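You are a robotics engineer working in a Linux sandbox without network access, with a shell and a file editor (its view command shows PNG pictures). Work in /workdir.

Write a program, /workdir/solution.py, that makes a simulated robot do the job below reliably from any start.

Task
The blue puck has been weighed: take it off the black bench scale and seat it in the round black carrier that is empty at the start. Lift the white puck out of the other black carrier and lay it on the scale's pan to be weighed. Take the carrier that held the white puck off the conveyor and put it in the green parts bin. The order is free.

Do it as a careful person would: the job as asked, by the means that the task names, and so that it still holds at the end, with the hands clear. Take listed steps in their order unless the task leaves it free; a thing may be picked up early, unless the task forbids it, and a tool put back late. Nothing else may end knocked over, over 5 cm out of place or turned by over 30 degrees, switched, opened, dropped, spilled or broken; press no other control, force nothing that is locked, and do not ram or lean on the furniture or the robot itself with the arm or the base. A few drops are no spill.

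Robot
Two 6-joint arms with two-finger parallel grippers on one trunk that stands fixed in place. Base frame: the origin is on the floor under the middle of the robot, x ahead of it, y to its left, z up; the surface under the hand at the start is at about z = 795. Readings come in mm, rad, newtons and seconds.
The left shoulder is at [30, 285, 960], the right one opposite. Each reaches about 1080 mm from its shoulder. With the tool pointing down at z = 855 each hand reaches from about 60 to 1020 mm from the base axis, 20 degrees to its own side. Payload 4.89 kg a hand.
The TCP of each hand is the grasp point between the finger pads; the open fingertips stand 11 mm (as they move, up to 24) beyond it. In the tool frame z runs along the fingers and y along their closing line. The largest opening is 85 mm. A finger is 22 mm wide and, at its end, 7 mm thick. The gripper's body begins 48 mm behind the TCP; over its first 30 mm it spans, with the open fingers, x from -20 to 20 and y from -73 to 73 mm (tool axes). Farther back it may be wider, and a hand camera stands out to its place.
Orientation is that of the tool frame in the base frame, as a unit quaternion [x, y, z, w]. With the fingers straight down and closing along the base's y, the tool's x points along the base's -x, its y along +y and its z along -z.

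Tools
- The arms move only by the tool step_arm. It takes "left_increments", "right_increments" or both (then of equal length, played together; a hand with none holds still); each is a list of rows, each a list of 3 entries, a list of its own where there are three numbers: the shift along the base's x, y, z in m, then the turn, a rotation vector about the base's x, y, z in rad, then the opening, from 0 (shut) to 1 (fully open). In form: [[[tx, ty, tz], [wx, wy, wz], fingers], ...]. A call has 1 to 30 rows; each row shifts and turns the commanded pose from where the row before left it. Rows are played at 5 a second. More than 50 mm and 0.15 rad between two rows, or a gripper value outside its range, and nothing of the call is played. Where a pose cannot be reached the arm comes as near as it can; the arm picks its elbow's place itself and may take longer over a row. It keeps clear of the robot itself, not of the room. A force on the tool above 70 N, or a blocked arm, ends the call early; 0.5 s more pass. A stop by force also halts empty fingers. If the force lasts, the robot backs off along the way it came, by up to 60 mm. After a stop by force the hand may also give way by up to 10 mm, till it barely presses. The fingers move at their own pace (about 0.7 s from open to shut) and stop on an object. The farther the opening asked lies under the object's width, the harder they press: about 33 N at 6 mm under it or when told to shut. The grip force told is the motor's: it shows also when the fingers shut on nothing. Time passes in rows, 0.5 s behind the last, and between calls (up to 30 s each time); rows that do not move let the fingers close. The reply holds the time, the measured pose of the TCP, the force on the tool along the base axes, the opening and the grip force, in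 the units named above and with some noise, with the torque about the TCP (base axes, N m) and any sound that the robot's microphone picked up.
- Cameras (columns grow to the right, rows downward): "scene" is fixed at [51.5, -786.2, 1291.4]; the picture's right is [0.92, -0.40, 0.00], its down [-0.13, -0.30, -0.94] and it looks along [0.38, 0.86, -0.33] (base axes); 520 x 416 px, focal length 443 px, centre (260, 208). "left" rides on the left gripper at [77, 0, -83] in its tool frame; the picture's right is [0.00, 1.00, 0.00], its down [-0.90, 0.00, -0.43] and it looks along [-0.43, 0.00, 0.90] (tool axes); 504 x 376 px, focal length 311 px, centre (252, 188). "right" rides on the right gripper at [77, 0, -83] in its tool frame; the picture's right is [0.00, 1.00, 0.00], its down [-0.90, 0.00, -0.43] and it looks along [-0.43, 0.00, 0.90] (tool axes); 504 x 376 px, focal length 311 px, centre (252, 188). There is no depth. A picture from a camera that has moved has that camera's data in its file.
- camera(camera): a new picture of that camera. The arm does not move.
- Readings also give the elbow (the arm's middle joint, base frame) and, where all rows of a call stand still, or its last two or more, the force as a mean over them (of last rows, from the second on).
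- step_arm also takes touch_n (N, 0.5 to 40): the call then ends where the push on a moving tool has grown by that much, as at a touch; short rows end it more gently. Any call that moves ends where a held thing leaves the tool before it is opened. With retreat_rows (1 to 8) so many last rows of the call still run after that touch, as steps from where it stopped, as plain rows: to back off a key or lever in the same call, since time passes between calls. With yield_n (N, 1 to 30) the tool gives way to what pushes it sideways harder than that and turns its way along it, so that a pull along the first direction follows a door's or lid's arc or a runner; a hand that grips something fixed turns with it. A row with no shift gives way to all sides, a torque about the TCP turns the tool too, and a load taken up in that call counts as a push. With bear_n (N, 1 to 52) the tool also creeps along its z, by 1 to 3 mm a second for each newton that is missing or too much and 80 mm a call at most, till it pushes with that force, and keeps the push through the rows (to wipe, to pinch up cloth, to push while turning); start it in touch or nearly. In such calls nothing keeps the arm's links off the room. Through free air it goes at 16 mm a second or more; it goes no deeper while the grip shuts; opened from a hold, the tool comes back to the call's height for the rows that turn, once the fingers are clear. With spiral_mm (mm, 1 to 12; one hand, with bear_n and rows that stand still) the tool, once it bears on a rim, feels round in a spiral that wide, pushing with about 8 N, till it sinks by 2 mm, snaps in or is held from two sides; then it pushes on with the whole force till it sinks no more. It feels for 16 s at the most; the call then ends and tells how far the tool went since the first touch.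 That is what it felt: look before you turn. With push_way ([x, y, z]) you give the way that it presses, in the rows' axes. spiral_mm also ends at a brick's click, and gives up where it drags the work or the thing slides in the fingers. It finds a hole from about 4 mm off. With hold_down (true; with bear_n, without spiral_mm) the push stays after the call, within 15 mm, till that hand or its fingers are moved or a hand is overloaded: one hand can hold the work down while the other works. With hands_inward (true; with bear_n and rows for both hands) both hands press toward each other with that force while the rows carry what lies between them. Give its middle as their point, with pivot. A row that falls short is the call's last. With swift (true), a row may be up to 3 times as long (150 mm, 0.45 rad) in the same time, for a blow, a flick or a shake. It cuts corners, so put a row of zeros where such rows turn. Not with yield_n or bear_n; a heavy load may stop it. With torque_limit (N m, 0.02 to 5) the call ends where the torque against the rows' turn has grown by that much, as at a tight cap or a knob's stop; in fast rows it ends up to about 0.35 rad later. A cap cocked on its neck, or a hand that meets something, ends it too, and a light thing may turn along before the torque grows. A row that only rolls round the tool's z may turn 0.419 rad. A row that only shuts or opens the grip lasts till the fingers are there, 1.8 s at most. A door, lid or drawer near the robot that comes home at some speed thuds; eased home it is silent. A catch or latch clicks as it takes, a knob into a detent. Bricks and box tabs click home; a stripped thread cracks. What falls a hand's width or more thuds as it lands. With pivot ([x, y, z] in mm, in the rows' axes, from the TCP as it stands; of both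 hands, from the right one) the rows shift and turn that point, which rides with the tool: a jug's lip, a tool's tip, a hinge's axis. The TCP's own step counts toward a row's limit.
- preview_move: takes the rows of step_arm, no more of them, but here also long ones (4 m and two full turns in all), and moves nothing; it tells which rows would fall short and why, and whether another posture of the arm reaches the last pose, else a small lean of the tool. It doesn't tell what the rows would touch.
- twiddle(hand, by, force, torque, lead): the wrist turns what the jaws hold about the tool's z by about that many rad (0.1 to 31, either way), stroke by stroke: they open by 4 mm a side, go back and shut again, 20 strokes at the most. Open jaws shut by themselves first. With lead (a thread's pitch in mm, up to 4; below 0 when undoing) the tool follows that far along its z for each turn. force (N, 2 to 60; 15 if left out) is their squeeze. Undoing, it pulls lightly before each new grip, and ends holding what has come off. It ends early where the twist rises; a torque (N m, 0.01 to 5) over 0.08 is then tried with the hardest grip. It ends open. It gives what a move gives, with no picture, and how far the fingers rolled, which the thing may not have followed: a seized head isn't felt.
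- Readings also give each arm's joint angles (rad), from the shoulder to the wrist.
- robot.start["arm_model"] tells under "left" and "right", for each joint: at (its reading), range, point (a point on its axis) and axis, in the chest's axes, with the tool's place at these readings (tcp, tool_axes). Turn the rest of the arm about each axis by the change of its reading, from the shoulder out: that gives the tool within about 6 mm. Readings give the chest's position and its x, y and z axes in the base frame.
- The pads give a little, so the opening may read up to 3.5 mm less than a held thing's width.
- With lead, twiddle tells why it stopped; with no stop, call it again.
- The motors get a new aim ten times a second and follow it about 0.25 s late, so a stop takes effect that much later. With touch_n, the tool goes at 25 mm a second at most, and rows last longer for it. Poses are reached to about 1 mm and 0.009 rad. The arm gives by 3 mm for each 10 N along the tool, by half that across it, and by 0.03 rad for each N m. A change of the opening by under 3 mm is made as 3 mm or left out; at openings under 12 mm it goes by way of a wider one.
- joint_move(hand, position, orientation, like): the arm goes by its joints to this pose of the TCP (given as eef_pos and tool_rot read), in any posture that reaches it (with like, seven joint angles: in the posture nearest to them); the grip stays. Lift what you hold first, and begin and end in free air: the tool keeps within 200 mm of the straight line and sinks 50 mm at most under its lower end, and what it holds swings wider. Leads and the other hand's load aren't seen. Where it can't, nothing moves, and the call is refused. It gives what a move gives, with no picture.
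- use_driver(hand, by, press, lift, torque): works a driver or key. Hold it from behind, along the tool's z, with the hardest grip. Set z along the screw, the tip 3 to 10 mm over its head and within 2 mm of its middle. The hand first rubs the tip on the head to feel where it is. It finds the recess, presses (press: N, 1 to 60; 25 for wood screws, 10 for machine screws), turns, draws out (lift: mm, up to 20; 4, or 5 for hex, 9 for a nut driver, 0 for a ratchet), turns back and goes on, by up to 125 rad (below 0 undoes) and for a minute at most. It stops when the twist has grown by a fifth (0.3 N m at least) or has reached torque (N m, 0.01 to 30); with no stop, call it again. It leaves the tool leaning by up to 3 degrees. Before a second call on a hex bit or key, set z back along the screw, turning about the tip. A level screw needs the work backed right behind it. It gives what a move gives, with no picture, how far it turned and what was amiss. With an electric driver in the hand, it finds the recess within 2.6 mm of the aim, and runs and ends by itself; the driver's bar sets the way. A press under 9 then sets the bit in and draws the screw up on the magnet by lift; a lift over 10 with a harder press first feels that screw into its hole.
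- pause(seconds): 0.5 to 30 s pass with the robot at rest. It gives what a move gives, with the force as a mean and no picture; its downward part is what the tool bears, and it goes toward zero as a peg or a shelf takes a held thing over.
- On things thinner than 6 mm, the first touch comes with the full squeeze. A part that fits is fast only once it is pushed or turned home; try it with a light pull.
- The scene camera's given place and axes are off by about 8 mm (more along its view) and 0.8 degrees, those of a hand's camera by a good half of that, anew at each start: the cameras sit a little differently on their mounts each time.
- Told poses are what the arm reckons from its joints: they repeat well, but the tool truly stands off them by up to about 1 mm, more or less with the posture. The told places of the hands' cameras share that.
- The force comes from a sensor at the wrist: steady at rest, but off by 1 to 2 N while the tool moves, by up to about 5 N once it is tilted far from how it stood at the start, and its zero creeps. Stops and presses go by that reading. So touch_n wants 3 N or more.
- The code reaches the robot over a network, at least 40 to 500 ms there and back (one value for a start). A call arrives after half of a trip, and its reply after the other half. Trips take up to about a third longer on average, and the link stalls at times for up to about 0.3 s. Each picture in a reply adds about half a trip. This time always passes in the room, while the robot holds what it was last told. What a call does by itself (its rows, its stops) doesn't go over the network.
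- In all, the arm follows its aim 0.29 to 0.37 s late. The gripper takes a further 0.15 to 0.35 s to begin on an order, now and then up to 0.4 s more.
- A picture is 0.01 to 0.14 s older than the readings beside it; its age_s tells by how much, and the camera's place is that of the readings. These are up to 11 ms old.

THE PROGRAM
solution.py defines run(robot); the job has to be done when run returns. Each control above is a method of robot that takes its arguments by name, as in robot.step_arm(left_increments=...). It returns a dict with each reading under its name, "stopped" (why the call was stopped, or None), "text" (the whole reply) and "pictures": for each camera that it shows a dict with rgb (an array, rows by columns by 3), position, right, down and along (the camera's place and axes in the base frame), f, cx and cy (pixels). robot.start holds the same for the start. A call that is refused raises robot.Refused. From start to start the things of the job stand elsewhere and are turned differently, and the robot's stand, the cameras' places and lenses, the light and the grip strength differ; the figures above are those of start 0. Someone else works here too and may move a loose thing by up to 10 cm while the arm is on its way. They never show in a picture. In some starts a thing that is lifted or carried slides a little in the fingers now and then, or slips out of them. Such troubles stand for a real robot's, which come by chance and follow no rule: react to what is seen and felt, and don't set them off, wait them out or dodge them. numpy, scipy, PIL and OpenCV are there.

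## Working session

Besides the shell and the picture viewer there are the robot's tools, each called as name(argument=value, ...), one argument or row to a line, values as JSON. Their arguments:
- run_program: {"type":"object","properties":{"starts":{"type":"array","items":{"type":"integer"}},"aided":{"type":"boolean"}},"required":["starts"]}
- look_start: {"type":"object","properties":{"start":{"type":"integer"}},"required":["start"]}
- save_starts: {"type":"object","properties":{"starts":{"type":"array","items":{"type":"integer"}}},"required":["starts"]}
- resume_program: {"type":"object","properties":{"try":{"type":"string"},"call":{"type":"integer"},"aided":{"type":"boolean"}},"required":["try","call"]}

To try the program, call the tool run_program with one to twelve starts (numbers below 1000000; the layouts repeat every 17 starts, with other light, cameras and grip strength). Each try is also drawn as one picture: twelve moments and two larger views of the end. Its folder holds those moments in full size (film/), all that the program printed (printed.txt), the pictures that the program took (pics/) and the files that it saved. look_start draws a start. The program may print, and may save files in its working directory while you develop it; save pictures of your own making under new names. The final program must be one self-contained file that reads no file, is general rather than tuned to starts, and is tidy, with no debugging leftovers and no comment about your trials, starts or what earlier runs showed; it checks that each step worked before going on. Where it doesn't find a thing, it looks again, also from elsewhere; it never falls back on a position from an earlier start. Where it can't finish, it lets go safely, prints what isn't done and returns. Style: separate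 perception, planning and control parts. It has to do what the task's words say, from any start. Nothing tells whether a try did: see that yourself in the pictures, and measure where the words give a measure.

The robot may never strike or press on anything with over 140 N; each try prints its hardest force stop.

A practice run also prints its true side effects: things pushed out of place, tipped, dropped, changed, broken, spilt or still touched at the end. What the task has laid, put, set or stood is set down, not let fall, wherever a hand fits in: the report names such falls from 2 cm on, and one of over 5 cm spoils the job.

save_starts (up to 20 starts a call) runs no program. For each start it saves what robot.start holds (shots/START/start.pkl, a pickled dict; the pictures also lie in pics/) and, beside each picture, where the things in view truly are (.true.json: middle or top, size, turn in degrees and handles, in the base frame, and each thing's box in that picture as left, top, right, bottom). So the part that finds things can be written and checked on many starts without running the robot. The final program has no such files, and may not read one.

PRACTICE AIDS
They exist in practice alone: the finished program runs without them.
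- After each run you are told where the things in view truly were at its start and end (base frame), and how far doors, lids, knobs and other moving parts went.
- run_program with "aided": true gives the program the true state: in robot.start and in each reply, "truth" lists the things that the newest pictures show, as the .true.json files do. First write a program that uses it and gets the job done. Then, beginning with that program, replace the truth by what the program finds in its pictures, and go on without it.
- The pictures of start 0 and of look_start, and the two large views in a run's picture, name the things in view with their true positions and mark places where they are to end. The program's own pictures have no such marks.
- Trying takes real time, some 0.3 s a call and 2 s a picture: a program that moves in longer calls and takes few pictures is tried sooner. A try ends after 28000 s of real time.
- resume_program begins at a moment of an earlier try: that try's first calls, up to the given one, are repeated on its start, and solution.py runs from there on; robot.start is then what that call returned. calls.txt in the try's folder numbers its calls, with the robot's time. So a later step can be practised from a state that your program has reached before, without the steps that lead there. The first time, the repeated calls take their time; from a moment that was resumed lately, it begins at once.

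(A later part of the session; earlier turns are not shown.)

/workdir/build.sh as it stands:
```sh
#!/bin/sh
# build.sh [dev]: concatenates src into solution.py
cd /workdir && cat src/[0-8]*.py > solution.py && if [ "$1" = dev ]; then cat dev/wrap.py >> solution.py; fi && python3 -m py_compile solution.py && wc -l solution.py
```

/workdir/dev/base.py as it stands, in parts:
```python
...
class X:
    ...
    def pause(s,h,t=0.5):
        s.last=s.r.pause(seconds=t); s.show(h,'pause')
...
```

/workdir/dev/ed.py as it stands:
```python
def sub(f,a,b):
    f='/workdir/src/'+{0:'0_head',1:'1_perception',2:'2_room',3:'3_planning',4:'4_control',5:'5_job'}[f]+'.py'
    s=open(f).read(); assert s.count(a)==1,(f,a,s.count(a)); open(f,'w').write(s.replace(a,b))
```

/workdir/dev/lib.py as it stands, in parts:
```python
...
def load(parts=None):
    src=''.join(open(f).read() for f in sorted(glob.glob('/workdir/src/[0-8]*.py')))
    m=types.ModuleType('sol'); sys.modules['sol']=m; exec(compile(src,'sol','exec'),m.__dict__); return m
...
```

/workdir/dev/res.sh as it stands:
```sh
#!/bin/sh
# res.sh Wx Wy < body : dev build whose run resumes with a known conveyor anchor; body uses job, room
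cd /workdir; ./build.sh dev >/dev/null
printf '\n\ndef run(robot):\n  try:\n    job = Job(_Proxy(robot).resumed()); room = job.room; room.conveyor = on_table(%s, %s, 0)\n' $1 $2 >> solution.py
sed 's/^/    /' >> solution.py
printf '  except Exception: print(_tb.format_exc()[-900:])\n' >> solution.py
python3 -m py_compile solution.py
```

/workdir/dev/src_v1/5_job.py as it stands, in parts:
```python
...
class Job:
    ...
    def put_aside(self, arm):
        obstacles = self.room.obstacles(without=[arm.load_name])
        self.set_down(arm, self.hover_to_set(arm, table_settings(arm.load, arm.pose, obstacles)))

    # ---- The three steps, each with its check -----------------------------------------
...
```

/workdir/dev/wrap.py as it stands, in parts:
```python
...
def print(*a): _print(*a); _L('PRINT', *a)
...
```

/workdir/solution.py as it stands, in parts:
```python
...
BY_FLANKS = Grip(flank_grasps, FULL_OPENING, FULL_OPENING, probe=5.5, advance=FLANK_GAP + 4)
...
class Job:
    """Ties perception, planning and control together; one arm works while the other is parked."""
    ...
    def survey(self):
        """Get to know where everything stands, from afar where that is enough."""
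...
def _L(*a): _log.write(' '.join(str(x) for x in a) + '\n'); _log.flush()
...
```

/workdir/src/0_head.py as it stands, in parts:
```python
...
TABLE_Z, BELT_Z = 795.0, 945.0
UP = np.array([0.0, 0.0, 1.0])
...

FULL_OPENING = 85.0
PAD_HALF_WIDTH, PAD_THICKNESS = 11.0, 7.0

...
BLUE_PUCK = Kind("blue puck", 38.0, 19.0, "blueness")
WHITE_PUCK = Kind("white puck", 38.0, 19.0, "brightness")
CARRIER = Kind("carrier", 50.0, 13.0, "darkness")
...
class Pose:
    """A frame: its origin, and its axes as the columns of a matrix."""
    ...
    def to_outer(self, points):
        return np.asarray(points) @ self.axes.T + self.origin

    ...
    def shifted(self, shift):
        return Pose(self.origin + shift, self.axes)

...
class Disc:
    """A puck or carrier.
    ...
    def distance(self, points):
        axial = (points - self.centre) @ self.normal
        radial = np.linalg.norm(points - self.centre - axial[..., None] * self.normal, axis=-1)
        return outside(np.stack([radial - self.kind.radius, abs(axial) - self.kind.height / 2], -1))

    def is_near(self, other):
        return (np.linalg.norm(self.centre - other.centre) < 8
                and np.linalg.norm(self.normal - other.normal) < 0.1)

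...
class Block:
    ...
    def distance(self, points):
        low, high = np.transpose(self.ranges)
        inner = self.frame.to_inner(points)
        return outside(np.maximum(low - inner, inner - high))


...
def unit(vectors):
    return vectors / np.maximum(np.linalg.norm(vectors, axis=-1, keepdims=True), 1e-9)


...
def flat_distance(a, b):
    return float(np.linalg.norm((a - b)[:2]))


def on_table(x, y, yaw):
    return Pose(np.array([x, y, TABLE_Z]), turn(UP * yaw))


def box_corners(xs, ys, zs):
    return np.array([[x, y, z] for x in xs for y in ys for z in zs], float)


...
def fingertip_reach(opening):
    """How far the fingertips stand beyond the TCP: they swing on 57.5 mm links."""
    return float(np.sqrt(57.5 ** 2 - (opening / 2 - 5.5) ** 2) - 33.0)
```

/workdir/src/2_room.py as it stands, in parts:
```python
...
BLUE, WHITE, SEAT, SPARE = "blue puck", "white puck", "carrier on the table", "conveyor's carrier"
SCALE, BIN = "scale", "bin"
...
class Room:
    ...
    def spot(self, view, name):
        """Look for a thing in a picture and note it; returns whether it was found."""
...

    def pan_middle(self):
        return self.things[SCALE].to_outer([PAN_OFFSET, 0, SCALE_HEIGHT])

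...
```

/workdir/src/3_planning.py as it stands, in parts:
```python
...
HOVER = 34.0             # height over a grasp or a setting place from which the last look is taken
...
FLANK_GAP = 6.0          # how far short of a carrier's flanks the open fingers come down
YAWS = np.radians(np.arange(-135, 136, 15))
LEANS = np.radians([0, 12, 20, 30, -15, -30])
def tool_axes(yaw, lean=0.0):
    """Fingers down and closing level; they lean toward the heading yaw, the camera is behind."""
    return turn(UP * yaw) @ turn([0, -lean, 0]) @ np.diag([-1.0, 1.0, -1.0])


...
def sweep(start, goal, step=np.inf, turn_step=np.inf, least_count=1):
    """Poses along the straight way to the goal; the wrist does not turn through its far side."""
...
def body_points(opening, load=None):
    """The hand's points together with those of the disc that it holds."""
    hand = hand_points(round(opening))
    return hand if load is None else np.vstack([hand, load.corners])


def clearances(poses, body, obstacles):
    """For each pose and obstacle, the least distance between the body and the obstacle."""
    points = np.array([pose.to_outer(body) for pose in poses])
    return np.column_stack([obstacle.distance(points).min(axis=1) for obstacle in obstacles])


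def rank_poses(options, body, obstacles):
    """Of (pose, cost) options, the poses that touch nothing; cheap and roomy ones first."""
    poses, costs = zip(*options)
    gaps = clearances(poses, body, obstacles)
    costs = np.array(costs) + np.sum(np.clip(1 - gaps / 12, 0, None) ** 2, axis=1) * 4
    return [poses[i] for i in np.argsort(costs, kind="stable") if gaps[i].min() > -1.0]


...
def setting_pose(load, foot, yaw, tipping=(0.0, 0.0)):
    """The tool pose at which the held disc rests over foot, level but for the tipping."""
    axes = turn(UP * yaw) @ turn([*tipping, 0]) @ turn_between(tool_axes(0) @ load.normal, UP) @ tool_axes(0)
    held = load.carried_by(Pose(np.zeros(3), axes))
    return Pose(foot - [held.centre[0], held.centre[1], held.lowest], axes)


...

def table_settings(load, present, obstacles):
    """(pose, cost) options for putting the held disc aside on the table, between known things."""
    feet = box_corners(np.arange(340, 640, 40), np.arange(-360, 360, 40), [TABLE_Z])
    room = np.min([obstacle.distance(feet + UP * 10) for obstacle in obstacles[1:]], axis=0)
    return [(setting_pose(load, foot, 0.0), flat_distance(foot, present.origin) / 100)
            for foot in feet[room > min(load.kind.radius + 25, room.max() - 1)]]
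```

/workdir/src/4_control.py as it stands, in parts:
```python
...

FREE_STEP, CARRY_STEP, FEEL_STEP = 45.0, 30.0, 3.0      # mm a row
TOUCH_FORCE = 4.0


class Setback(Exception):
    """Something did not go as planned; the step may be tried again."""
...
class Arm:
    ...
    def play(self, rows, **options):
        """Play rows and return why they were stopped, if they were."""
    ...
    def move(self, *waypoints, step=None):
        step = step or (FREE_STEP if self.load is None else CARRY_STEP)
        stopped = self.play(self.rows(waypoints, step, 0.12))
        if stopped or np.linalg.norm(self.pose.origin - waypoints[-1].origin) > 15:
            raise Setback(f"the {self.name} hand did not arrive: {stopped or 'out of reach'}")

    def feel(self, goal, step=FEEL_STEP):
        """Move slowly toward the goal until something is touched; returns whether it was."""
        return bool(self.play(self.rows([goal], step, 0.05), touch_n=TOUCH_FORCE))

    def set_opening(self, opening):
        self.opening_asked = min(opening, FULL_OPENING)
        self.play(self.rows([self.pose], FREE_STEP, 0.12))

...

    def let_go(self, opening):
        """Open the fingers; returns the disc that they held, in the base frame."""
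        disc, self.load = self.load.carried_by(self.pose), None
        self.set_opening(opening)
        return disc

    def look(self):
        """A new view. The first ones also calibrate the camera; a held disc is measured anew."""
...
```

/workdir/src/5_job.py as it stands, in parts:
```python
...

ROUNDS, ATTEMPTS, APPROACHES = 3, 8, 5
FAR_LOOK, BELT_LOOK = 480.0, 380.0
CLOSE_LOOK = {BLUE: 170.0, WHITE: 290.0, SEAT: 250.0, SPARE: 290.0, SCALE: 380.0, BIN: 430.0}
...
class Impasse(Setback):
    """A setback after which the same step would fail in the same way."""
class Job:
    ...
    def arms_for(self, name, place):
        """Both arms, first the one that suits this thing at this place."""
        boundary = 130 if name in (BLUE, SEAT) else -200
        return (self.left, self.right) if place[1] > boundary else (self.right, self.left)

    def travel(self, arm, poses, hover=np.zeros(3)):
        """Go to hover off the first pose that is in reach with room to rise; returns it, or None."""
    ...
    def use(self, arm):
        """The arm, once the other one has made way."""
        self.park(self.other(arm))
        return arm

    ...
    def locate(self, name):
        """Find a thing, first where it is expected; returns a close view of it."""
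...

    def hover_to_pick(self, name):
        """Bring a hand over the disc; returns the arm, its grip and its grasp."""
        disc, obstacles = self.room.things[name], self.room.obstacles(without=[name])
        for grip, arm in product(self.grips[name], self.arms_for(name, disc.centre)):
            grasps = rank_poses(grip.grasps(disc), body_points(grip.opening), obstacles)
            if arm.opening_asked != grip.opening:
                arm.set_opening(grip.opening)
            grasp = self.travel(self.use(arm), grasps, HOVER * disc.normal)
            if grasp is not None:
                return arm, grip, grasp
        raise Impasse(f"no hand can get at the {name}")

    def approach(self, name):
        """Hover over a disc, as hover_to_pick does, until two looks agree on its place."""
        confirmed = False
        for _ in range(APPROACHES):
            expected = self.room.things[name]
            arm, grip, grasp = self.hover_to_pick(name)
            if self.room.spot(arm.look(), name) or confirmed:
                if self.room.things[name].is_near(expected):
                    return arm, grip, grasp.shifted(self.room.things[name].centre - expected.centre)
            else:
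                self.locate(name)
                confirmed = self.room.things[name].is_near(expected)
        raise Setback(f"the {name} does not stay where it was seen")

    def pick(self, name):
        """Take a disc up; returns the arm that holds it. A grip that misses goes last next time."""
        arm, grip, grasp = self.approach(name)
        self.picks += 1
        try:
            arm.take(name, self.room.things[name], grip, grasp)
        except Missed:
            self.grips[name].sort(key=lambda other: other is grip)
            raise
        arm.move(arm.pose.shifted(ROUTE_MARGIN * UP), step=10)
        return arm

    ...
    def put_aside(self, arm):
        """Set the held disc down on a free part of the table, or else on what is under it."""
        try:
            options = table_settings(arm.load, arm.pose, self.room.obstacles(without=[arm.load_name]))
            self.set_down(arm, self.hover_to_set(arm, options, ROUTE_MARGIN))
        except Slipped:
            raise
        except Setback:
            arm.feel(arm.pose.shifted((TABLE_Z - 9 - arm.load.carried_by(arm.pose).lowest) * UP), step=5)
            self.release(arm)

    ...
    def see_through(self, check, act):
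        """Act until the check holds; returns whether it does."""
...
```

View /workdir/dev/z.png

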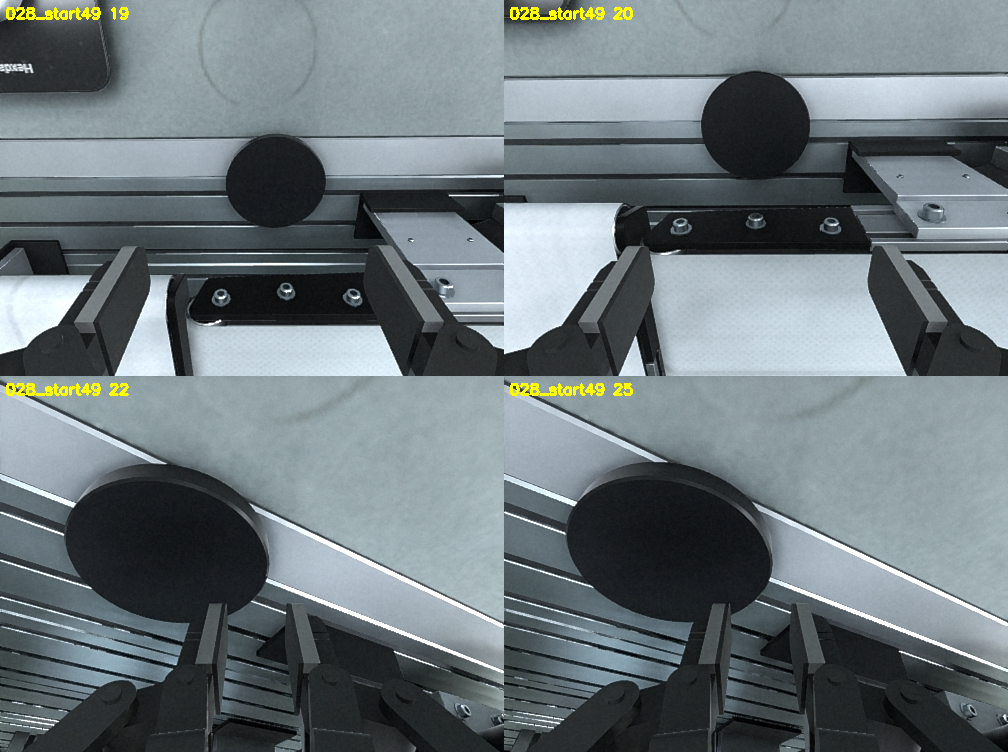

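```bash
cd /workdir; cp -r src dev/src_v4; cd dev; cat > z.py <<'EOF'
from ed import sub
sub(0, '''FULL_OPENING = 85.0
''', '''TABLE_AREA = ((-530, -160), (-500, 210))     # likewise: where a disc lies well within the table's edges

FULL_OPENING = 85.0
''')
sub(2, '''    def pan_middle(self):
''', '''    def table_places(self):
        return self.conveyor.to_outer(box_corners(*(np.arange(*span, 25) for span in TABLE_AREA), [0]))

    def pan_middle(self):
''')
sub(3, '''def table_settings(load, present, obstacles):
    """(pose, cost) options for putting the held disc aside on the table, between known things."""
    feet = box_corners(np.arange(340, 640, 40), np.arange(-360, 360, 40), [TABLE_Z])
    room = np.min([obstacle.distance(feet + UP * 10) for obstacle in obstacles[1:]], axis=0)
    return [(setting_pose(load, foot, 0.0), flat_distance(foot, present.origin) / 100)
            for foot in feet[room > min(load.kind.radius + 25, room.max() - 1)]]
''', '''def room_around(places, obstacles):
    """How far places on the table, which is the first obstacle, lie from all the others."""
    return np.min([obstacle.distance(places + UP * 10) for obstacle in obstacles[1:]], axis=0)


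def table_settings(load, present, places, obstacles):
    """(pose, cost) options for putting the held disc aside at one of these places on the table."""
    room = room_around(places, obstacles)
    return [(setting_pose(load, foot, 0.0), flat_distance(foot, present.origin) / 100)
            for foot in places[room > min(load.kind.radius + 25, room.max() - 1)]]


def way_out(disc, places, obstacles):
    """The shift that slides a disc along the table to a much roomier one of the places, or None."""
    foot = np.array([*disc.centre[:2], TABLE_Z])
    room = np.minimum(room_around(np.linspace(foot, places, 20, axis=1), obstacles), AMPLE_ROOM)
    free = np.all(room > np.minimum(room[:, :1] - 1, disc.kind.radius + 4), axis=1)
    free &= room[:, -1] > room[:, 0] + 20
    if disc.lowest > TABLE_Z + 6 or not free.any():
        return None
    costs = np.linalg.norm(places - foot, axis=1) - 2 * room[:, -1]
    return places[free][np.argmin(costs[free])] - foot


def top_touches(disc, shift):
    """(pose, cost) options for resting the shut fingertips on a disc in order to slide it by shift."""
    options = []
    for yaw, lean, share in product(YAWS, LEANS, (0.3, 0.5, 0.7)):
        axes = tool_axes(yaw, lean)
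        lowest_corner = axes @ [PAD_HALF_WIDTH * np.sign(lean), 0, fingertip_reach(0)]
        tcp = disc.top + share * disc.kind.radius * unit(shift) - lowest_corner
        options.append((Pose(tcp, axes), abs(yaw) + abs(lean) + share))
    return options
''')
sub(3, '''YAWS = np.radians''', '''AMPLE_ROOM = 110.0       # around a disc's middle, for any grasp
YAWS = np.radians''')
sub(4, '''TOUCH_FORCE = 4.0
''', '''TOUCH_FORCE, DRAG_FORCE = 4.0, 8.0                      # N
''')
sub(4, '''    def let_go(self, opening):
''', '''    def drag(self, touch, shift):
        """Rest the fingertips on what lies at this pose, slide it by shift, and lift off."""
        if not self.feel(touch.shifted(-9 * UP)):
            raise Setback("the fingertips found nothing to rest on")
        rows = self.rows([self.pose.shifted(shift)], DRAG_STEP, 0.05)
        self.play(rows, bear_n=DRAG_FORCE, push_way=(-UP).tolist())
        self.move(self.pose.shifted(HOVER * UP))

    def let_go(self, opening):
''')
sub(4, '''FREE_STEP, CARRY_STEP, FEEL_STEP = 45.0, 30.0, 3.0      # mm a row
''', '''FREE_STEP, CARRY_STEP, DRAG_STEP, FEEL_STEP = 45.0, 30.0, 7.0, 3.0      # mm a row
''')
sub(4, '''TOUCH_FORCE, DRAG_FORCE = 4.0, 8.0                      # N
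''', '''TOUCH_FORCE, DRAG_FORCE = 4.0, 8.0                                      # N
''')
sub(5, '''    def hover_to_pick(self, name):
        """Bring a hand over the disc; returns the arm, its grip and its grasp."""
        disc, obstacles = self.room.things[name], self.room.obstacles(without=[name])
        for grip, arm in product(self.grips[name], self.arms_for(name, disc.centre)):
            grasps = rank_poses(grip.grasps(disc), body_points(grip.opening), obstacles)
            if arm.opening_asked != grip.opening:
                arm.set_opening(grip.opening)
            grasp = self.travel(self.use(arm), grasps, HOVER * disc.normal)
            if grasp is not None:
                return arm, grip, grasp
        raise Impasse(f"no hand can get at the {name}")
''', '''    def hover_over(self, name, poses, opening):
        """Bring a hand with this opening over one of the poses at a disc; returns arm and pose, or None."""
        disc = self.room.things[name]
        for arm in self.arms_for(name, disc.centre) if poses else ():
            if arm.opening_asked != opening:
                arm.set_opening(opening)
            pose = self.travel(self.use(arm), poses, HOVER * disc.normal)
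            if pose is not None:
                return arm, pose
        return None

    def draw_out(self, name):
        """Slide a disc that lies hemmed in on the table into the open; returns whether that was tried."""
        disc, obstacles = self.room.things[name], self.room.obstacles(without=[name])
        shift = way_out(disc, self.room.table_places(), obstacles)
        if shift is None:
            return False
        poses = [pose for pose in rank_poses(top_touches(disc, shift), body_points(0), obstacles)
                 if clearances(sweep(pose, pose.shifted(shift), 20), body_points(0), obstacles).min() > -1]
        hovering = self.hover_over(name, poses, 0.0)
        if hovering is None:
            return False
        arm, touch = hovering
        arm.drag(touch, shift)
        self.room.things[name] = replace(disc, centre=disc.centre + shift)
        self.locate(name)
        return True

    def hover_to_pick(self, name):
        """Bring a hand over the disc, making room first if need be; returns the arm, grip and grasp."""
        for grip in self.grips[name]:
            for drags in range(DRAGS + 1):
                grasps = rank_poses(grip.grasps(self.room.things[name]), body_points(grip.opening),
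                                    self.room.obstacles(without=[name]))
                hovering = self.hover_over(name, grasps, grip.opening)
                if hovering is not None:
                    return *hovering, grip
                if drags == DRAGS or not self.draw_out(name):
                    break
        raise Impasse(f"no hand can get at the {name}")
''')
sub(5, '''returns the arm, grip and grasp."""''', '''returns the arm, grasp and grip."""''')
sub(5, '''            expected = self.room.things[name]
            arm, grip, grasp = self.hover_to_pick(name)
            if self.room.spot(arm.look(), name) or confirmed:
                if self.room.things[name].is_near(expected):
                    return arm, grip, grasp.shifted(self.room.things[name].centre - expected.centre)
''', '''            arm, grasp, grip = self.hover_to_pick(name)
            expected = self.room.things[name]
            if self.room.spot(arm.look(), name) or confirmed:
                if self.room.things[name].is_near(expected):
                    return arm, grasp.shifted(self.room.things[name].centre - expected.centre), grip
''')
sub(5, '''        arm, grip, grasp = self.approach(name)
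''', '''        arm, grasp, grip = self.approach(name)
''')
sub(5, "ROUNDS, ATTEMPTS, APPROACHES = 3, 8, 5\n", "ROUNDS, ATTEMPTS, APPROACHES, DRAGS = 3, 8, 5, 2\n")
sub(5, '''            options = table_settings(arm.load, arm.pose, self.room.obstacles(without=[arm.load_name]))
''', '''            obstacles = self.room.obstacles(without=[arm.load_name])
            options = table_settings(arm.load, arm.pose, self.room.table_places(), obstacles)
''')
EOF
python3 z.py; cd ..; dev/res.sh 896 114 <<'EOF'
room.things.update({SCALE: on_table(570,-135,0), BIN: on_table(414,150,np.radians(16)), SEAT: Disc(CARRIER,np.array([370,-190,801.5]),UP), BLUE: Disc(BLUE_PUCK,np.array([370,-190,812.]),UP), WHITE: Disc(WHITE_PUCK,np.array([588,-137,822.]),UP), SPARE: Disc(CARRIER,np.array([772,91,801.5]),UP)})
job.parked.add(job.right)
print(job.see_through(job.spare_is_in_bin, job.bin_spare))
EOF
sed -n '100,104p' runs/028_start49/calls.txt
```

```text
100 129.0 s step_arm
101 129.2 s camera
102 131.0 s preview_move
103 132.3 s step_arm
104 132.5 s camera
```

resume_program(
  try="028_start49",
  call=104,
  aided=true,
)

```text
start 49: the program ran to its end; ended at 266 s after 83 calls; force stops 0; side effects: none; picture: runs/029_start49/film.png
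truly, at the start (base frame, mm): puck middle [588.0, -135.0, 822.0], turned -90.0 degrees; carrier top [370.0, -190.0, 803.0], turned -78.0 degrees; puck middle [896.0, 114.0, 963.0], turned -90.0 degrees; bench scale pan top [588.0, -135.0, 813.0], turned -90.0 degrees; puck carrier middle [896.0, 114.0, 952.0], turned -90.0 degrees; good bin top [414.0, 150.0, 799.0], turned 106.0 degrees; bench scale tare button middle [484.0, -190.0, 814.0], slid to -0.0 (shut 0.0, open 2.0); parts bin middle [414.0, 150.0, 857.0], turned 106.0 degrees; bench scale middle [570.0, -135.0, 804.0], turned -90.0 degrees; puck carrier middle [370.0, -190.0, 801.0], turned -78.0 degrees; start button middle [789.0, -355.0, 874.0], slid to -0.0 (shut 0.0, open 4.0); stop button middle [789.0, -417.0, 874.0], slid to -0.0 (shut 0.0, open 4.0)
truly, at the end (base frame, mm): 
truly, parts that move: bench scale tare button slides from 0 (shut) to 2 (open) mm: -0 at the start, -0 to -0 on the way, -0 at the end; start button slides from 0 (shut) to 4 (open) mm: -0 at the start, -0 to -0 on the way, -0 at the end; stop button slides from 0 (shut) to 4 (open) mm: -0 at the start, -0 to -0 on the way, -0 at the end; reset button slides from 0 (shut) to 4 (open) mm: -0 at the start, -0 to -0 on the way, -0 at the end; jog button slides from 0 (shut) to 4 (open) mm: -0 at the start, -0 to -0 on the way, -0 at the end; read button slides from 0 (shut) to 4 (open) mm: -0 at the start, -0 to -0 on the way, -0 at the end; direction switch turns from -30 (shut) to 30 (open) degrees: -30 at the start, -30 to -30 on the way, -30 at the end; camera hold switch turns from -30 (shut) to 30 (open) degrees: -30 at the start, -30 to -30 on the way, -30 at the end
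Setback: the fingers met something on their way down to the conveyor's carrier.
Setback: the fingers missed the conveyor's carrier.
Setback: the fingers met something on their way down to the conveyor's carrier.
Setback: the fingers missed the conveyor's carrier.
Setback: no hand can get at the conveyor's carrier.
False
```

```bash
cd /workdir; grep -v "preview\|spot bin" runs/029_start49/log.txt | sed -E 's/puck\[[^]]*\]//g; s/carrier\[[^]]*\]//; s/S\[[^]]*\]//; s/bin\[[^]]*\]//; s/K\[370[^]]*\]//; s/stopped in row ([0-9]+).*/STOP \1/' | cut -c1-140 | sed -n '12,90p'
```

```text
PRINT Setback: the fingers met something on their way down to the conveyor's carrier.
13 t152.0 left 1  [737.6, 122.7, 852.4] yaw 30 tip 30 F [2.7, 2.7, 1.6] o 24.7 
15 t155.4 left 11  [779.1, 93.5, 1002.2] yaw 0 tip 0 F [-0.8, 0.5, -0.2] o 24.7 
16 t157.9 left 1  [779.4, 94.5, 1002.1] yaw 0 tip 0 F [-0.4, 0.6, -0.5] o 84.8 
17 PIC 3 left [779.3, 94.2, 1002.2]  |    K[772, 91, 801]180  
   spot conveyor's carrier [773.0, 91.2, 800.1] tilt 0 sup 0.81 0.1s
19 t161.6 left 10  [386.2, 152.1, 1184.7] yaw 0 tip 0 F [0.2, 0.9, -0.4] o 84.8 
20 PIC 4 left [386.6, 152.1, 1185.0]  |    K[772, 91, 801]180 
21 t165.0 left 1  [386.4, 152.0, 1184.7] yaw 0 tip 0 F [-0.2, 1.2, -0.3] o 0.0 
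23 t168.7 left 13  [745.8, 90.0, 868.4] yaw 15 tip 30 F [2.3, 2.4, 2.8] o 0.0 
24 t172.3 left 15 {'touch_n': 4.0} [745.8, 90.3, 832.9] yaw 15 tip 30 F [2.9, 3.3, 3.0] o 0.0 STOP 14
25 t176.4 left 16 {'bear_n': 8.0, 'push_way': [-0.0, -0.0, -1.0]} [638.6, 88.5, 824.6] yaw 15 tip 30 F [2.9, 2.8, 1.8] o 0.0 
26 t177.5 left 1  [638.4, 88.7, 858.7] yaw 15 tip 30 F [2.8, 2.4, 1.5] o 0.0 
28 t179.9 left 6  [670.9, 90.4, 1001.1] yaw 0 tip 0 F [-0.6, 0.7, -0.3] o 0.0 
29 t181.7 left 1  [671.0, 90.5, 1001.0] yaw 0 tip 0 F [-1.1, 0.7, -0.2] o 85.3 
30 PIC 5 left [670.9, 90.6, 1001.1]  |    K[737, 94, 801]180  
   spot conveyor's carrier [738.3, 94.6, 800.0] tilt 0 sup 0.93 0.9s
32 t184.4 left 2  [742.5, 96.7, 1001.7] yaw 0 tip 1 F [-0.7, 0.4, 0.6] o 85.3 
33 PIC 6 left [742.9, 97.0, 1001.5]  |    K[737, 94, 801]180  
   spot conveyor's carrier [738.6, 94.0, 799.4] tilt 0 sup 0.94 0.0s
35 t186.9 left 5  [695.2, 93.4, 839.3] yaw 0 tip 0 F [-0.1, 0.1, 0.2] o 85.3 
36 PIC 7 left [695.2, 93.5, 839.7]  |    K[737, 94, 801]180   
   spot conveyor's carrier [736.7, 93.7, 801.3] tilt 0 sup 0.85 0.0s
37 t188.3 left 1  [693.9, 93.1, 840.7] yaw 0 tip 0 F [0.5, 0.7, 0.1] o 85.3 
38 t191.9 left 13 {'touch_n': 4.0} [693.6, 93.0, 804.8] yaw 0 tip 0 F [0.9, 0.4, 1.1] o 85.3 STOP 13
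39 t193.6 left 4  [703.7, 93.4, 805.4] yaw 0 tip 0 F [0.1, 0.5, 0.2] o 85.3 
40 t199.4 left 1  [705.3, 93.3, 817.7] yaw 0 tip 0 F [-3.7, 2.8, 25.3] o 0.8 
PRINT Setback: the fingers missed the conveyor's carrier.
41 t201.3 left 1  [705.4, 93.4, 818.0] yaw 0 tip 0 F [-0.5, 0.4, 2.8] o 14.8 
42 t202.4 left 1  [703.7, 93.1, 825.1] yaw 0 tip 0 F [-0.1, 0.5, -0.1] o 14.8 
44 t204.5 left 5  [741.6, 95.6, 1003.1] yaw 0 tip 0 F [0.1, -0.1, -0.3] o 14.8 
45 t206.4 left 1  [741.6, 95.7, 1003.2] yaw 0 tip 0 F [-0.2, -0.3, -0.3] o 85.3 
46 PIC 8 left [741.8, 95.8, 1003.0]  |    K[767, 94, 801]180  
   spot conveyor's carrier [768.4, 94.5, 800.4] tilt 0 sup 0.92 1.4s
48 t211.0 left 9  [385.2, 152.6, 1184.4] yaw 0 tip 0 F [0.0, 1.2, -0.3] o 85.3 
49 PIC 9 left [385.7, 152.6, 1184.8]  |    K[767, 94, 801]180 
50 t213.8 left 1  [385.1, 152.6, 1184.6] yaw 0 tip 0 F [0.5, 0.2, -0.3] o 25.2 
52 t217.6 left 13  [736.2, 126.2, 861.8] yaw 30 tip 20 F [2.0, 2.1, 2.0] o 25.2 
53 PIC 10 left [736.9, 127.0, 861.5]  |    K[767, 94, 801]180  
   spot conveyor's carrier [769.9, 95.2, 799.4] tilt 0 sup 0.86 0.1s
54 t219.0 left 1  [737.2, 127.5, 860.4] yaw 30 tip 20 F [1.5, 2.1, 1.3] o 25.2 
55 t222.2 left 13 {'touch_n': 4.0} [738.5, 127.5, 833.1] yaw 30 tip 20 F [2.2, 2.5, 1.5] o 25.2 STOP 13
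PRINT Setback: the fingers met something on their way down to the conveyor's carrier.
56 t223.3 left 1  [738.4, 127.6, 852.7] yaw 30 tip 20 F [2.6, 2.8, 0.7] o 25.2 
58 t226.5 left 10  [775.4, 96.3, 1000.9] yaw 0 tip 0 F [-0.3, 0.6, 0.3] o 25.2 
59 t228.5 left 1  [775.4, 96.4, 1000.7] yaw 0 tip 0 F [-0.4, 0.7, 0.5] o 85.3 
60 PIC 11 left [775.4, 96.9, 1000.8]  |    K[767, 94, 801]180  
   spot conveyor's carrier [769.0, 94.5, 799.8] tilt 0 sup 0.90 0.1s
62 t232.3 left 10  [385.2, 152.7, 1184.6] yaw 0 tip 0 F [0.6, -0.2, 0.2] o 85.3 
63 PIC 12 left [385.1, 152.9, 1184.6]  |    K[767, 94, 801]180 
65 t236.3 left 13  [726.5, 94.5, 841.0] yaw 0 tip 0 F [0.7, 0.7, 0.4] o 85.3 
66 PIC 13 left [726.6, 94.7, 840.6]  |    K[767, 94, 801]180  
   spot conveyor's carrier [770.0, 94.2, 799.2] tilt 0 sup 0.78 0.1s
67 t237.7 left 1  [725.8, 93.8, 838.8] yaw 0 tip 0 F [0.8, 0.7, 0.4] o 85.3 
68 t241.5 left 14 {'touch_n': 4.0} [726.9, 93.9, 804.8] yaw 0 tip 0 F [-0.3, 1.4, 1.6] o 85.3 STOP 14
69 t243.2 left 4  [737.0, 94.2, 805.6] yaw 0 tip 1 F [-0.5, 1.2, 0.4] o 85.3 
70 t249.1 left 1  [738.5, 94.6, 818.1] yaw 0 tip 0 F [-1.6, 5.1, 25.6] o 3.9 
PRINT Setback: the fingers missed the conveyor's carrier.
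71 t251.5 left 1  [738.5, 94.6, 818.2] yaw 0 tip 0 F [-0.1, 1.0, 0.0] o 17.9 
72 t252.5 left 1  [737.6, 93.7, 824.9] yaw 0 tip 0 F [0.0, 0.7, -0.4] o 17.9 
74 t254.7 left 5  [774.4, 96.4, 1000.2] yaw 0 tip 0 F [0.3, 1.3, 0.2] o 17.9 
75 t256.6 left 1  [774.8, 96.9, 1000.4] yaw 0 tip 0 F [0.5, 1.0, -0.3] o 85.3 
76 PIC 14 left [774.9, 97.0, 1000.3]  | 
   spot conveyor's carrier [803.2, 95.4, 797.8] tilt 0 sup 0.82 1.5s
78 t261.5 left 10  [385.3, 151.8, 1185.2] yaw 0 tip 0 F [0.6, 1.2, 0.0] o 85.3 
79 PIC 15 left [385.6, 151.7, 1185.3]  | 
PRINT Setback: no hand can get at the conveyor's carrier.
80 t265.6 left 1  [385.4, 151.7, 1205.3] yaw 0 tip 0 F [0.4, 0.7, -0.1] o 85.3 
PRINT False
```

```bash
cd /workdir
./build.sh dev; cat >> solution.py <<'EOF'
def _experiment(robot):
    job = Job(robot); room = job.room
    job.survey(); job.locate(SEAT)
    job.grips[SEAT] = [BY_FLANKS]
    try:
        arm, grasp, grip = job.approach(SEAT)
        disc = room.things[SEAT]
        arm.move(grasp.shifted(HOVER * UP)); arm.feel(grasp.shifted(-grip.probe * UP))
        arm.move(arm.pose.shifted(1.5 * UP - grip.advance * arm.pose.axes[:, 0]), step=FEEL_STEP)
        arm.set_opening(77); o = [arm.opening]
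        arm.move(arm.pose.shifted(12 * UP), step=6); o.append(arm.opening)
        r = robot.pause(seconds=4); o.append(r[arm.name + '_opening'])
        _L('EXP', o, r[arm.name + '_gripper_force'], r[arm.name + '_wrist_force'])
        arm.move(arm.pose.shifted(-11 * UP), step=6); arm.set_opening(85); arm.move(arm.pose.shifted(40 * UP))
    except Setback as s:
        _L('EXP', s)
_run = _experiment
EOF
```

```text
1561 solution.py
```

run_program(
  starts=[49,4,50,37,38,42],
  aided=true,
)

```text
start 49: the program ran to its end; ended at 50 s after 37 calls; force stops 0; side effects: none; picture: runs/030_start49/film.png
truly, at the start (base frame, mm): puck middle [588.0, -135.0, 822.0], turned -90.0 degrees; carrier top [370.0, -190.0, 803.0], turned -78.0 degrees; puck middle [896.0, 114.0, 963.0], turned -90.0 degrees; bench scale pan top [588.0, -135.0, 813.0], turned -90.0 degrees; puck carrier middle [896.0, 114.0, 952.0], turned -90.0 degrees; good bin top [414.0, 150.0, 799.0], turned 106.0 degrees; bench scale tare button middle [484.0, -190.0, 814.0], slid to -0.0 (shut 0.0, open 2.0); parts bin middle [414.0, 150.0, 857.0], turned 106.0 degrees; bench scale middle [570.0, -135.0, 804.0], turned -90.0 degrees; puck carrier middle [370.0, -190.0, 801.0], turned -78.0 degrees; start button middle [789.0, -355.0, 874.0], slid to -0.0 (shut 0.0, open 4.0); stop button middle [789.0, -417.0, 874.0], slid to -0.0 (shut 0.0, open 4.0)
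truly, at the end (base frame, mm): puck middle [588.0, -135.0, 822.0], turned -90.0 degrees; carrier top [381.0, -189.0, 803.0], turned -79.0 degrees; puck middle [896.0, 114.0, 963.0], turned -90.0 degrees; bench scale pan top [588.0, -135.0, 813.0], turned -90.0 degrees; puck carrier middle [896.0, 114.0, 952.0], turned -90.0 degrees; puck carrier middle [381.0, -189.0, 801.0], turned -79.0 degrees; bench scale middle [570.0, -135.0, 804.0], turned -90.0 degrees; parts bin middle [414.0, 150.0, 857.0], turned 106.0 degrees
truly, parts that move: bench scale tare button slides from 0 (shut) to 2 (open) mm: -0 at the start, -0 to -0 on the way, -0 at the end; start button slides from 0 (shut) to 4 (open) mm: -0 at the start, -0 to -0 on the way, -0 at the end; stop button slides from 0 (shut) to 4 (open) mm: -0 at the start, -0 to -0 on the way, -0 at the end; reset button slides from 0 (shut) to 4 (open) mm: -0 at the start, -0 to -0 on the way, -0 at the end; jog button slides from 0 (shut) to 4 (open) mm: -0 at the start, -0 to -0 on the way, -0 at the end; read button slides from 0 (shut) to 4 (open) mm: -0 at the start, -0 to -0 on the way, -0 at the end

start 4: the program ran to its end; ended at 53 s after 36 calls; force stops 0; side effects: none; picture: runs/030_start4/film.png
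truly, at the start (base frame, mm): puck middle [538.0, -35.0, 822.0], turned -90.0 degrees; carrier top [428.0, -229.0, 803.0], turned 11.0 degrees; puck middle [846.0, 214.0, 963.0], turned -90.0 degrees; bench scale pan top [538.0, -35.0, 813.0], turned -90.0 degrees; puck carrier middle [846.0, 214.0, 952.0], turned -90.0 degrees; good bin top [465.0, 367.0, 799.0], turned 145.0 degrees; parts bin middle [465.0, 367.0, 857.0], turned 145.0 degrees; bench scale tare button middle [434.0, -90.0, 814.0], slid to -0.0 (shut 0.0, open 2.0)
truly, at the end (base frame, mm): puck middle [538.0, -35.0, 822.0], turned -90.0 degrees; carrier top [432.0, -229.0, 803.0], turned 12.0 degrees; puck middle [846.0, 214.0, 963.0], turned -90.0 degrees; bench scale pan top [538.0, -35.0, 813.0], turned -90.0 degrees; puck carrier middle [846.0, 214.0, 952.0], turned -90.0 degrees; good bin top [465.0, 367.0, 799.0], turned 145.0 degrees; puck carrier middle [432.0, -229.0, 801.0], turned 12.0 degrees; bench scale middle [520.0, -35.0, 804.0], turned -90.0 degrees; stop button middle [739.0, -317.0, 874.0], slid to -0.0 (shut 0.0, open 4.0); reset button middle [739.0, -379.0, 874.0], slid to -0.0 (shut 0.0, open 4.0); parts bin middle [465.0, 367.0, 857.0], turned 145.0 degrees; jog button middle [739.0, -441.0, 874.0], slid to -0.0 (shut 0.0, open 4.0); read button middle [739.0, -503.0, 874.0], slid to -0.0 (shut 0.0, open 4.0); direction switch middle [840.0, -270.0, 881.0], turned to -30.0 degrees (shut -30.0, open 30.0)
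truly, parts that move: bench scale tare button slides from 0 (shut) to 2 (open) mm: -0 at the start, -0 to -0 on the way, -0 at the end; stop button slides from 0 (shut) to 4 (open) mm: -0 at the start, -0 to -0 on the way, -0 at the end; reset button slides from 0 (shut) to 4 (open) mm: -0 at the start, -0 to -0 on the way, -0 at the end; start button slides from 0 (shut) to 4 (open) mm: -0 at the start, -0 to -0 on the way, -0 at the end; jog button slides from 0 (shut) to 4 (open) mm: -0 at the start, -0 to -0 on the way, -0 at the end; read button slides from 0 (shut) to 4 (open) mm: -0 at the start, -0 to -0 on the way, -0 at the end; direction switch turns from -30 (shut) to 30 (open) degrees: -30 at the start, -30 to -30 on the way, -30 at the end; camera hold switch turns from -30 (shut) to 30 (open) degrees: -30 at the start, -30 to -30 on the way, -30 at the end

start 50: the program ran to its end; ended at 49 s after 36 calls; force stops 0; side effects: none; picture: runs/030_start50/film.png
truly, at the start (base frame, mm): puck middle [488.0, -135.0, 822.0], turned -90.0 degrees; carrier top [423.0, -389.0, 803.0], turned 54.0 degrees; puck middle [796.0, 114.0, 963.0], turned -90.0 degrees; bench scale pan top [488.0, -135.0, 813.0], turned -90.0 degrees; puck carrier middle [796.0, 114.0, 952.0], turned -90.0 degrees; start button middle [689.0, -355.0, 874.0], slid to -0.0 (shut 0.0, open 4.0); parts bin middle [304.0, 110.0, 857.0], turned -143.0 degrees; stop button middle [689.0, -417.0, 874.0], slid to -0.0 (shut 0.0, open 4.0); bench scale tare button middle [384.0, -190.0, 814.0], slid to -0.0 (shut 0.0, open 2.0); bench scale middle [470.0, -135.0, 804.0], turned -90.0 degrees; puck carrier middle [423.0, -389.0, 801.0], turned 54.0 degrees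; reset button middle [689.0, -479.0, 874.0], slid to -0.0 (shut 0.0, open 4.0); direction switch middle [790.0, -370.0, 881.0], turned to -30.0 degrees (shut -30.0, open 30.0)
truly, at the end (base frame, mm): puck middle [488.0, -135.0, 822.0], turned -90.0 degrees; carrier top [434.0, -391.0, 803.0], turned 54.0 degrees; puck middle [796.0, 114.0, 963.0], turned -90.0 degrees; bench scale pan top [488.0, -135.0, 813.0], turned -90.0 degrees; puck carrier middle [796.0, 114.0, 952.0], turned -90.0 degrees; puck carrier middle [434.0, -391.0, 801.0], turned 54.0 degrees; bench scale middle [470.0, -135.0, 804.0], turned -90.0 degrees; reset button middle [689.0, -479.0, 874.0], slid to -0.0 (shut 0.0, open 4.0); jog button middle [689.0, -541.0, 874.0], slid to -0.0 (shut 0.0, open 4.0); read button middle [689.0, -603.0, 874.0], slid to -0.0 (shut 0.0, open 4.0); zero button middle [689.0, -665.0, 874.0], slid to -0.0 (shut 0.0, open 4.0); camera hold switch middle [790.0, -465.0, 881.0], turned to -30.0 degrees (shut -30.0, open 30.0); parts bin middle [304.0, 110.0, 857.0], turned -143.0 degrees; ring gauge middle [555.0, -770.0, 802.0], turned -90.0 degrees; speed dial middle [790.0, -560.0, 881.0], turned to 0.0 degrees (shut -60.0, open 60.0)
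truly, parts that move: start button slides from 0 (shut) to 4 (open) mm: -0 at the start, -0 to -0 on the way, -0 at the end; stop button slides from 0 (shut) to 4 (open) mm: -0 at the start, -0 to -0 on the way, -0 at the end; bench scale tare button slides from 0 (shut) to 2 (open) mm: -0 at the start, -0 to -0 on the way, -0 at the end; reset button slides from 0 (shut) to 4 (open) mm: -0 at the start, -0 to -0 on the way, -0 at the end; direction switch turns from -30 (shut) to 30 (open) degrees: -30 at the start, -30 to -30 on the way, -30 at the end; jog button slides from 0 (shut) to 4 (open) mm: -0 at the start, -0 to -0 on the way, -0 at the end; read button slides from 0 (shut) to 4 (open) mm: -0 at the start, -0 to -0 on the way, -0 at the end; camera hold switch turns from -30 (shut) to 30 (open) degrees: -30 at the start, -30 to -30 on the way, -30 at the end

start 37: the program ran to its end; ended at 46 s after 32 calls; force stops 0; side effects: none; picture: runs/030_start37/film.png
truly, at the start (base frame, mm): puck middle [538.0, -85.0, 822.0], turned -90.0 degrees; carrier top [483.0, -320.0, 803.0], turned -7.0 degrees; puck middle [846.0, 164.0, 963.0], turned -90.0 degrees; bench scale pan top [538.0, -85.0, 813.0], turned -90.0 degrees; puck carrier middle [846.0, 164.0, 952.0], turned -90.0 degrees; good bin top [488.0, 154.0, 799.0], turned -163.0 degrees; parts bin middle [488.0, 154.0, 857.0], turned -163.0 degrees; bench scale tare button middle [434.0, -140.0, 814.0], slid to -0.0 (shut 0.0, open 2.0); bench scale middle [520.0, -85.0, 804.0], turned -90.0 degrees; start button middle [739.0, -305.0, 874.0], slid to -0.0 (shut 0.0, open 4.0); puck carrier middle [483.0, -320.0, 801.0], turned -7.0 degrees; stop button middle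 [739.0, -367.0, 874.0], slid to -0.0 (shut 0.0, open 4.0); reset button middle [739.0, -429.0, 874.0], slid to -0.0 (shut 0.0, open 4.0); direction switch middle [840.0, -320.0, 881.0], turned to -30.0 degrees (shut -30.0, open 30.0)
truly, at the end (base frame, mm): carrier top [495.0, -320.0, 803.0], turned -9.0 degrees; puck middle [846.0, 164.0, 963.0], turned -90.0 degrees; puck carrier middle [846.0, 164.0, 952.0], turned -90.0 degrees; puck carrier middle [495.0, -320.0, 801.0], turned -9.0 degrees; bench scale middle [520.0, -85.0, 804.0], turned -90.0 degrees; start button middle [739.0, -305.0, 874.0], slid to -0.0 (shut 0.0, open 4.0); stop button middle [739.0, -367.0, 874.0], slid to -0.0 (shut 0.0, open 4.0); parts bin middle [488.0, 154.0, 857.0], turned -163.0 degrees
truly, parts that move: bench scale tare button slides from 0 (shut) to 2 (open) mm: -0 at the start, -0 to -0 on the way, -0 at the end; start button slides from 0 (shut) to 4 (open) mm: -0 at the start, -0 to -0 on the way, -0 at the end; stop button slides from 0 (shut) to 4 (open) mm: -0 at the start, -0 to -0 on the way, -0 at the end; reset button slides from 0 (shut) to 4 (open) mm: -0 at the start, -0 to -0 on the way, -0 at the end; direction switch turns from -30 (shut) to 30 (open) degrees: -30 at the start, -30 to -30 on the way, -30 at the end; camera hold switch turns from -30 (shut) to 30 (open) degrees: -30 at the start, -30 to -30 on the way, -30 at the end; zero button slides from 0 (shut) to 4 (open) mm: -0 at the start, -0 to -0 on the way, -0 at the end; speed dial turns from -60 (shut) to 60 (open) degrees: 0 at the start, 0 to 0 on the way, 0 at the end

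start 38: the program ran to its end; ended at 59 s after 36 calls; force stops 0; side effects: none; picture: runs/030_start38/film.png
truly, at the start (base frame, mm): puck middle [538.0, -35.0, 822.0], turned -90.0 degrees; carrier top [428.0, -229.0, 803.0], turned 11.0 degrees; puck middle [846.0, 214.0, 963.0], turned -90.0 degrees; bench scale pan top [538.0, -35.0, 813.0], turned -90.0 degrees; puck carrier middle [846.0, 214.0, 952.0], turned -90.0 degrees; good bin top [465.0, 367.0, 799.0], turned 145.0 degrees; parts bin middle [465.0, 367.0, 857.0], turned 145.0 degrees; start button middle [739.0, -255.0, 874.0], slid to -0.0 (shut 0.0, open 4.0); bench scale tare button middle [434.0, -90.0, 814.0], slid to -0.0 (shut 0.0, open 2.0); stop button middle [739.0, -317.0, 874.0], slid to -0.0 (shut 0.0, open 4.0); puck carrier middle [428.0, -229.0, 801.0], turned 11.0 degrees; bench scale middle [520.0, -35.0, 804.0], turned -90.0 degrees; reset button middle [739.0, -379.0, 874.0], slid to -0.0 (shut 0.0, open 4.0); direction switch middle [840.0, -270.0, 881.0], turned to -30.0 degrees (shut -30.0, open 30.0)
truly, at the end (base frame, mm): puck middle [538.0, -35.0, 822.0], turned -90.0 degrees; carrier top [440.0, -229.0, 803.0], turned 14.0 degrees; puck middle [846.0, 214.0, 963.0], turned -90.0 degrees; bench scale pan top [538.0, -35.0, 813.0], turned -90.0 degrees; puck carrier middle [846.0, 214.0, 952.0], turned -90.0 degrees; good bin top [465.0, 367.0, 799.0], turned 145.0 degrees; puck carrier middle [440.0, -229.0, 801.0], turned 14.0 degrees; bench scale tare button middle [434.0, -90.0, 814.0], slid to -0.0 (shut 0.0, open 2.0); bench scale middle [520.0, -35.0, 804.0], turned -90.0 degrees; stop button middle [739.0, -317.0, 874.0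], slid to -0.0 (shut 0.0, open 4.0); reset button middle [739.0, -379.0, 874.0], slid to -0.0 (shut 0.0, open 4.0); parts bin middle [465.0, 367.0, 857.0], turned 145.0 degrees; direction switch middle [840.0, -270.0, 881.0], turned to -30.0 degrees (shut -30.0, open 30.0)
truly, parts that move: start button slides from 0 (shut) to 4 (open) mm: -0 at the start, -0 to -0 on the way, -0 at the end; bench scale tare button slides from 0 (shut) to 2 (open) mm: -0 at the start, -0 to -0 on the way, -0 at the end; stop button slides from 0 (shut) to 4 (open) mm: -0 at the start, -0 to -0 on the way, -0 at the end; reset button slides from 0 (shut) to 4 (open) mm: -0 at the start, -0 to -0 on the way, -0 at the end; direction switch turns from -30 (shut) to 30 (open) degrees: -30 at the start, -30 to -30 on the way, -30 at the end; camera hold switch turns from -30 (shut) to 30 (open) degrees: -30 at the start, -30 to -30 on the way, -30 at the end

start 42: the program ran to its end; ended at 51 s after 36 calls; force stops 0; side effects: none; picture: runs/030_start42/film.png
truly, at the start (base frame, mm): puck middle [538.0, -85.0, 822.0], turned -90.0 degrees; carrier top [576.0, -272.0, 803.0], turned -52.0 degrees; puck middle [846.0, 164.0, 963.0], turned -90.0 degrees; bench scale pan top [538.0, -85.0, 813.0], turned -90.0 degrees; puck carrier middle [846.0, 164.0, 952.0], turned -90.0 degrees; good bin top [470.0, 171.0, 799.0], turned 16.0 degrees; parts bin middle [470.0, 171.0, 857.0], turned 16.0 degrees; bench scale tare button middle [434.0, -140.0, 814.0], slid to -0.0 (shut 0.0, open 2.0); bench scale middle [520.0, -85.0, 804.0], turned -90.0 degrees; start button middle [739.0, -305.0, 874.0], slid to -0.0 (shut 0.0, open 4.0); puck carrier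 middle [576.0, -272.0, 801.0], turned -52.0 degrees; stop button middle [739.0, -367.0, 874.0], slid to -0.0 (shut 0.0, open 4.0)
truly, at the end (base frame, mm): puck middle [538.0, -85.0, 822.0], turned -90.0 degrees; carrier top [583.0, -272.0, 803.0], turned -51.0 degrees; puck middle [846.0, 164.0, 963.0], turned -90.0 degrees; bench scale pan top [538.0, -85.0, 813.0], turned -90.0 degrees; puck carrier middle [846.0, 164.0, 952.0], turned -90.0 degrees; puck carrier middle [583.0, -272.0, 801.0], turned -51.0 degrees; bench scale tare button middle [434.0, -140.0, 814.0], slid to -0.0 (shut 0.0, open 2.0); bench scale middle [520.0, -85.0, 804.0], turned -90.0 degrees; start button middle [739.0, -305.0, 874.0], slid to -0.0 (shut 0.0, open 4.0); stop button middle [739.0, -367.0, 874.0], slid to -0.0 (shut 0.0, open 4.0); parts bin middle [470.0, 171.0, 857.0], turned 16.0 degrees
truly, parts that move: bench scale tare button slides from 0 (shut) to 2 (open) mm: -0 at the start, -0 to -0 on the way, -0 at the end; start button slides from 0 (shut) to 4 (open) mm: -0 at the start, -0 to -0 on the way, -0 at the end; stop button slides from 0 (shut) to 4 (open) mm: -0 at the start, -0 to -0 on the way, -0 at the end; direction switch turns from -30 (shut) to 30 (open) degrees: -30 at the start, -30 to -30 on the way, -30 at the end; camera hold switch turns from -30 (shut) to 30 (open) degrees: -30 at the start, -30 to -30 on the way, -30 at the end; zero button slides from 0 (shut) to 4 (open) mm: -0 at the start, -0 to -0 on the way, -0 at the end
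```

```bash
cd /workdir; grep "EXP\|PRINT" runs/030_*/log.txt | cut -c1-150
```

```text
runs/030_start37/log.txt:EXP the right hand did not arrive: stopped in row 2 (right hand): the held thing left the tool; the commanded pose is now the
runs/030_start38/log.txt:EXP [77.7, 77.7, 77.7] 0.1 [0.2, 0.0, 0.2]
runs/030_start4/log.txt:EXP [85.1, 85.1, 85.1] 30.9 [-0.1, -0.1, -1.3]
runs/030_start42/log.txt:EXP [84.8, 81.6, 81.6] 16.9 [0.1, 0.6, -1.4]
runs/030_start49/log.txt:EXP [74.4, 77.2, 77.2] 0.1 [-0.3, 0.0, -0.8]
runs/030_start50/log.txt:EXP [75.6, 78.4, 78.4] 0.0 [-0.1, 0.2, -0.6]
```

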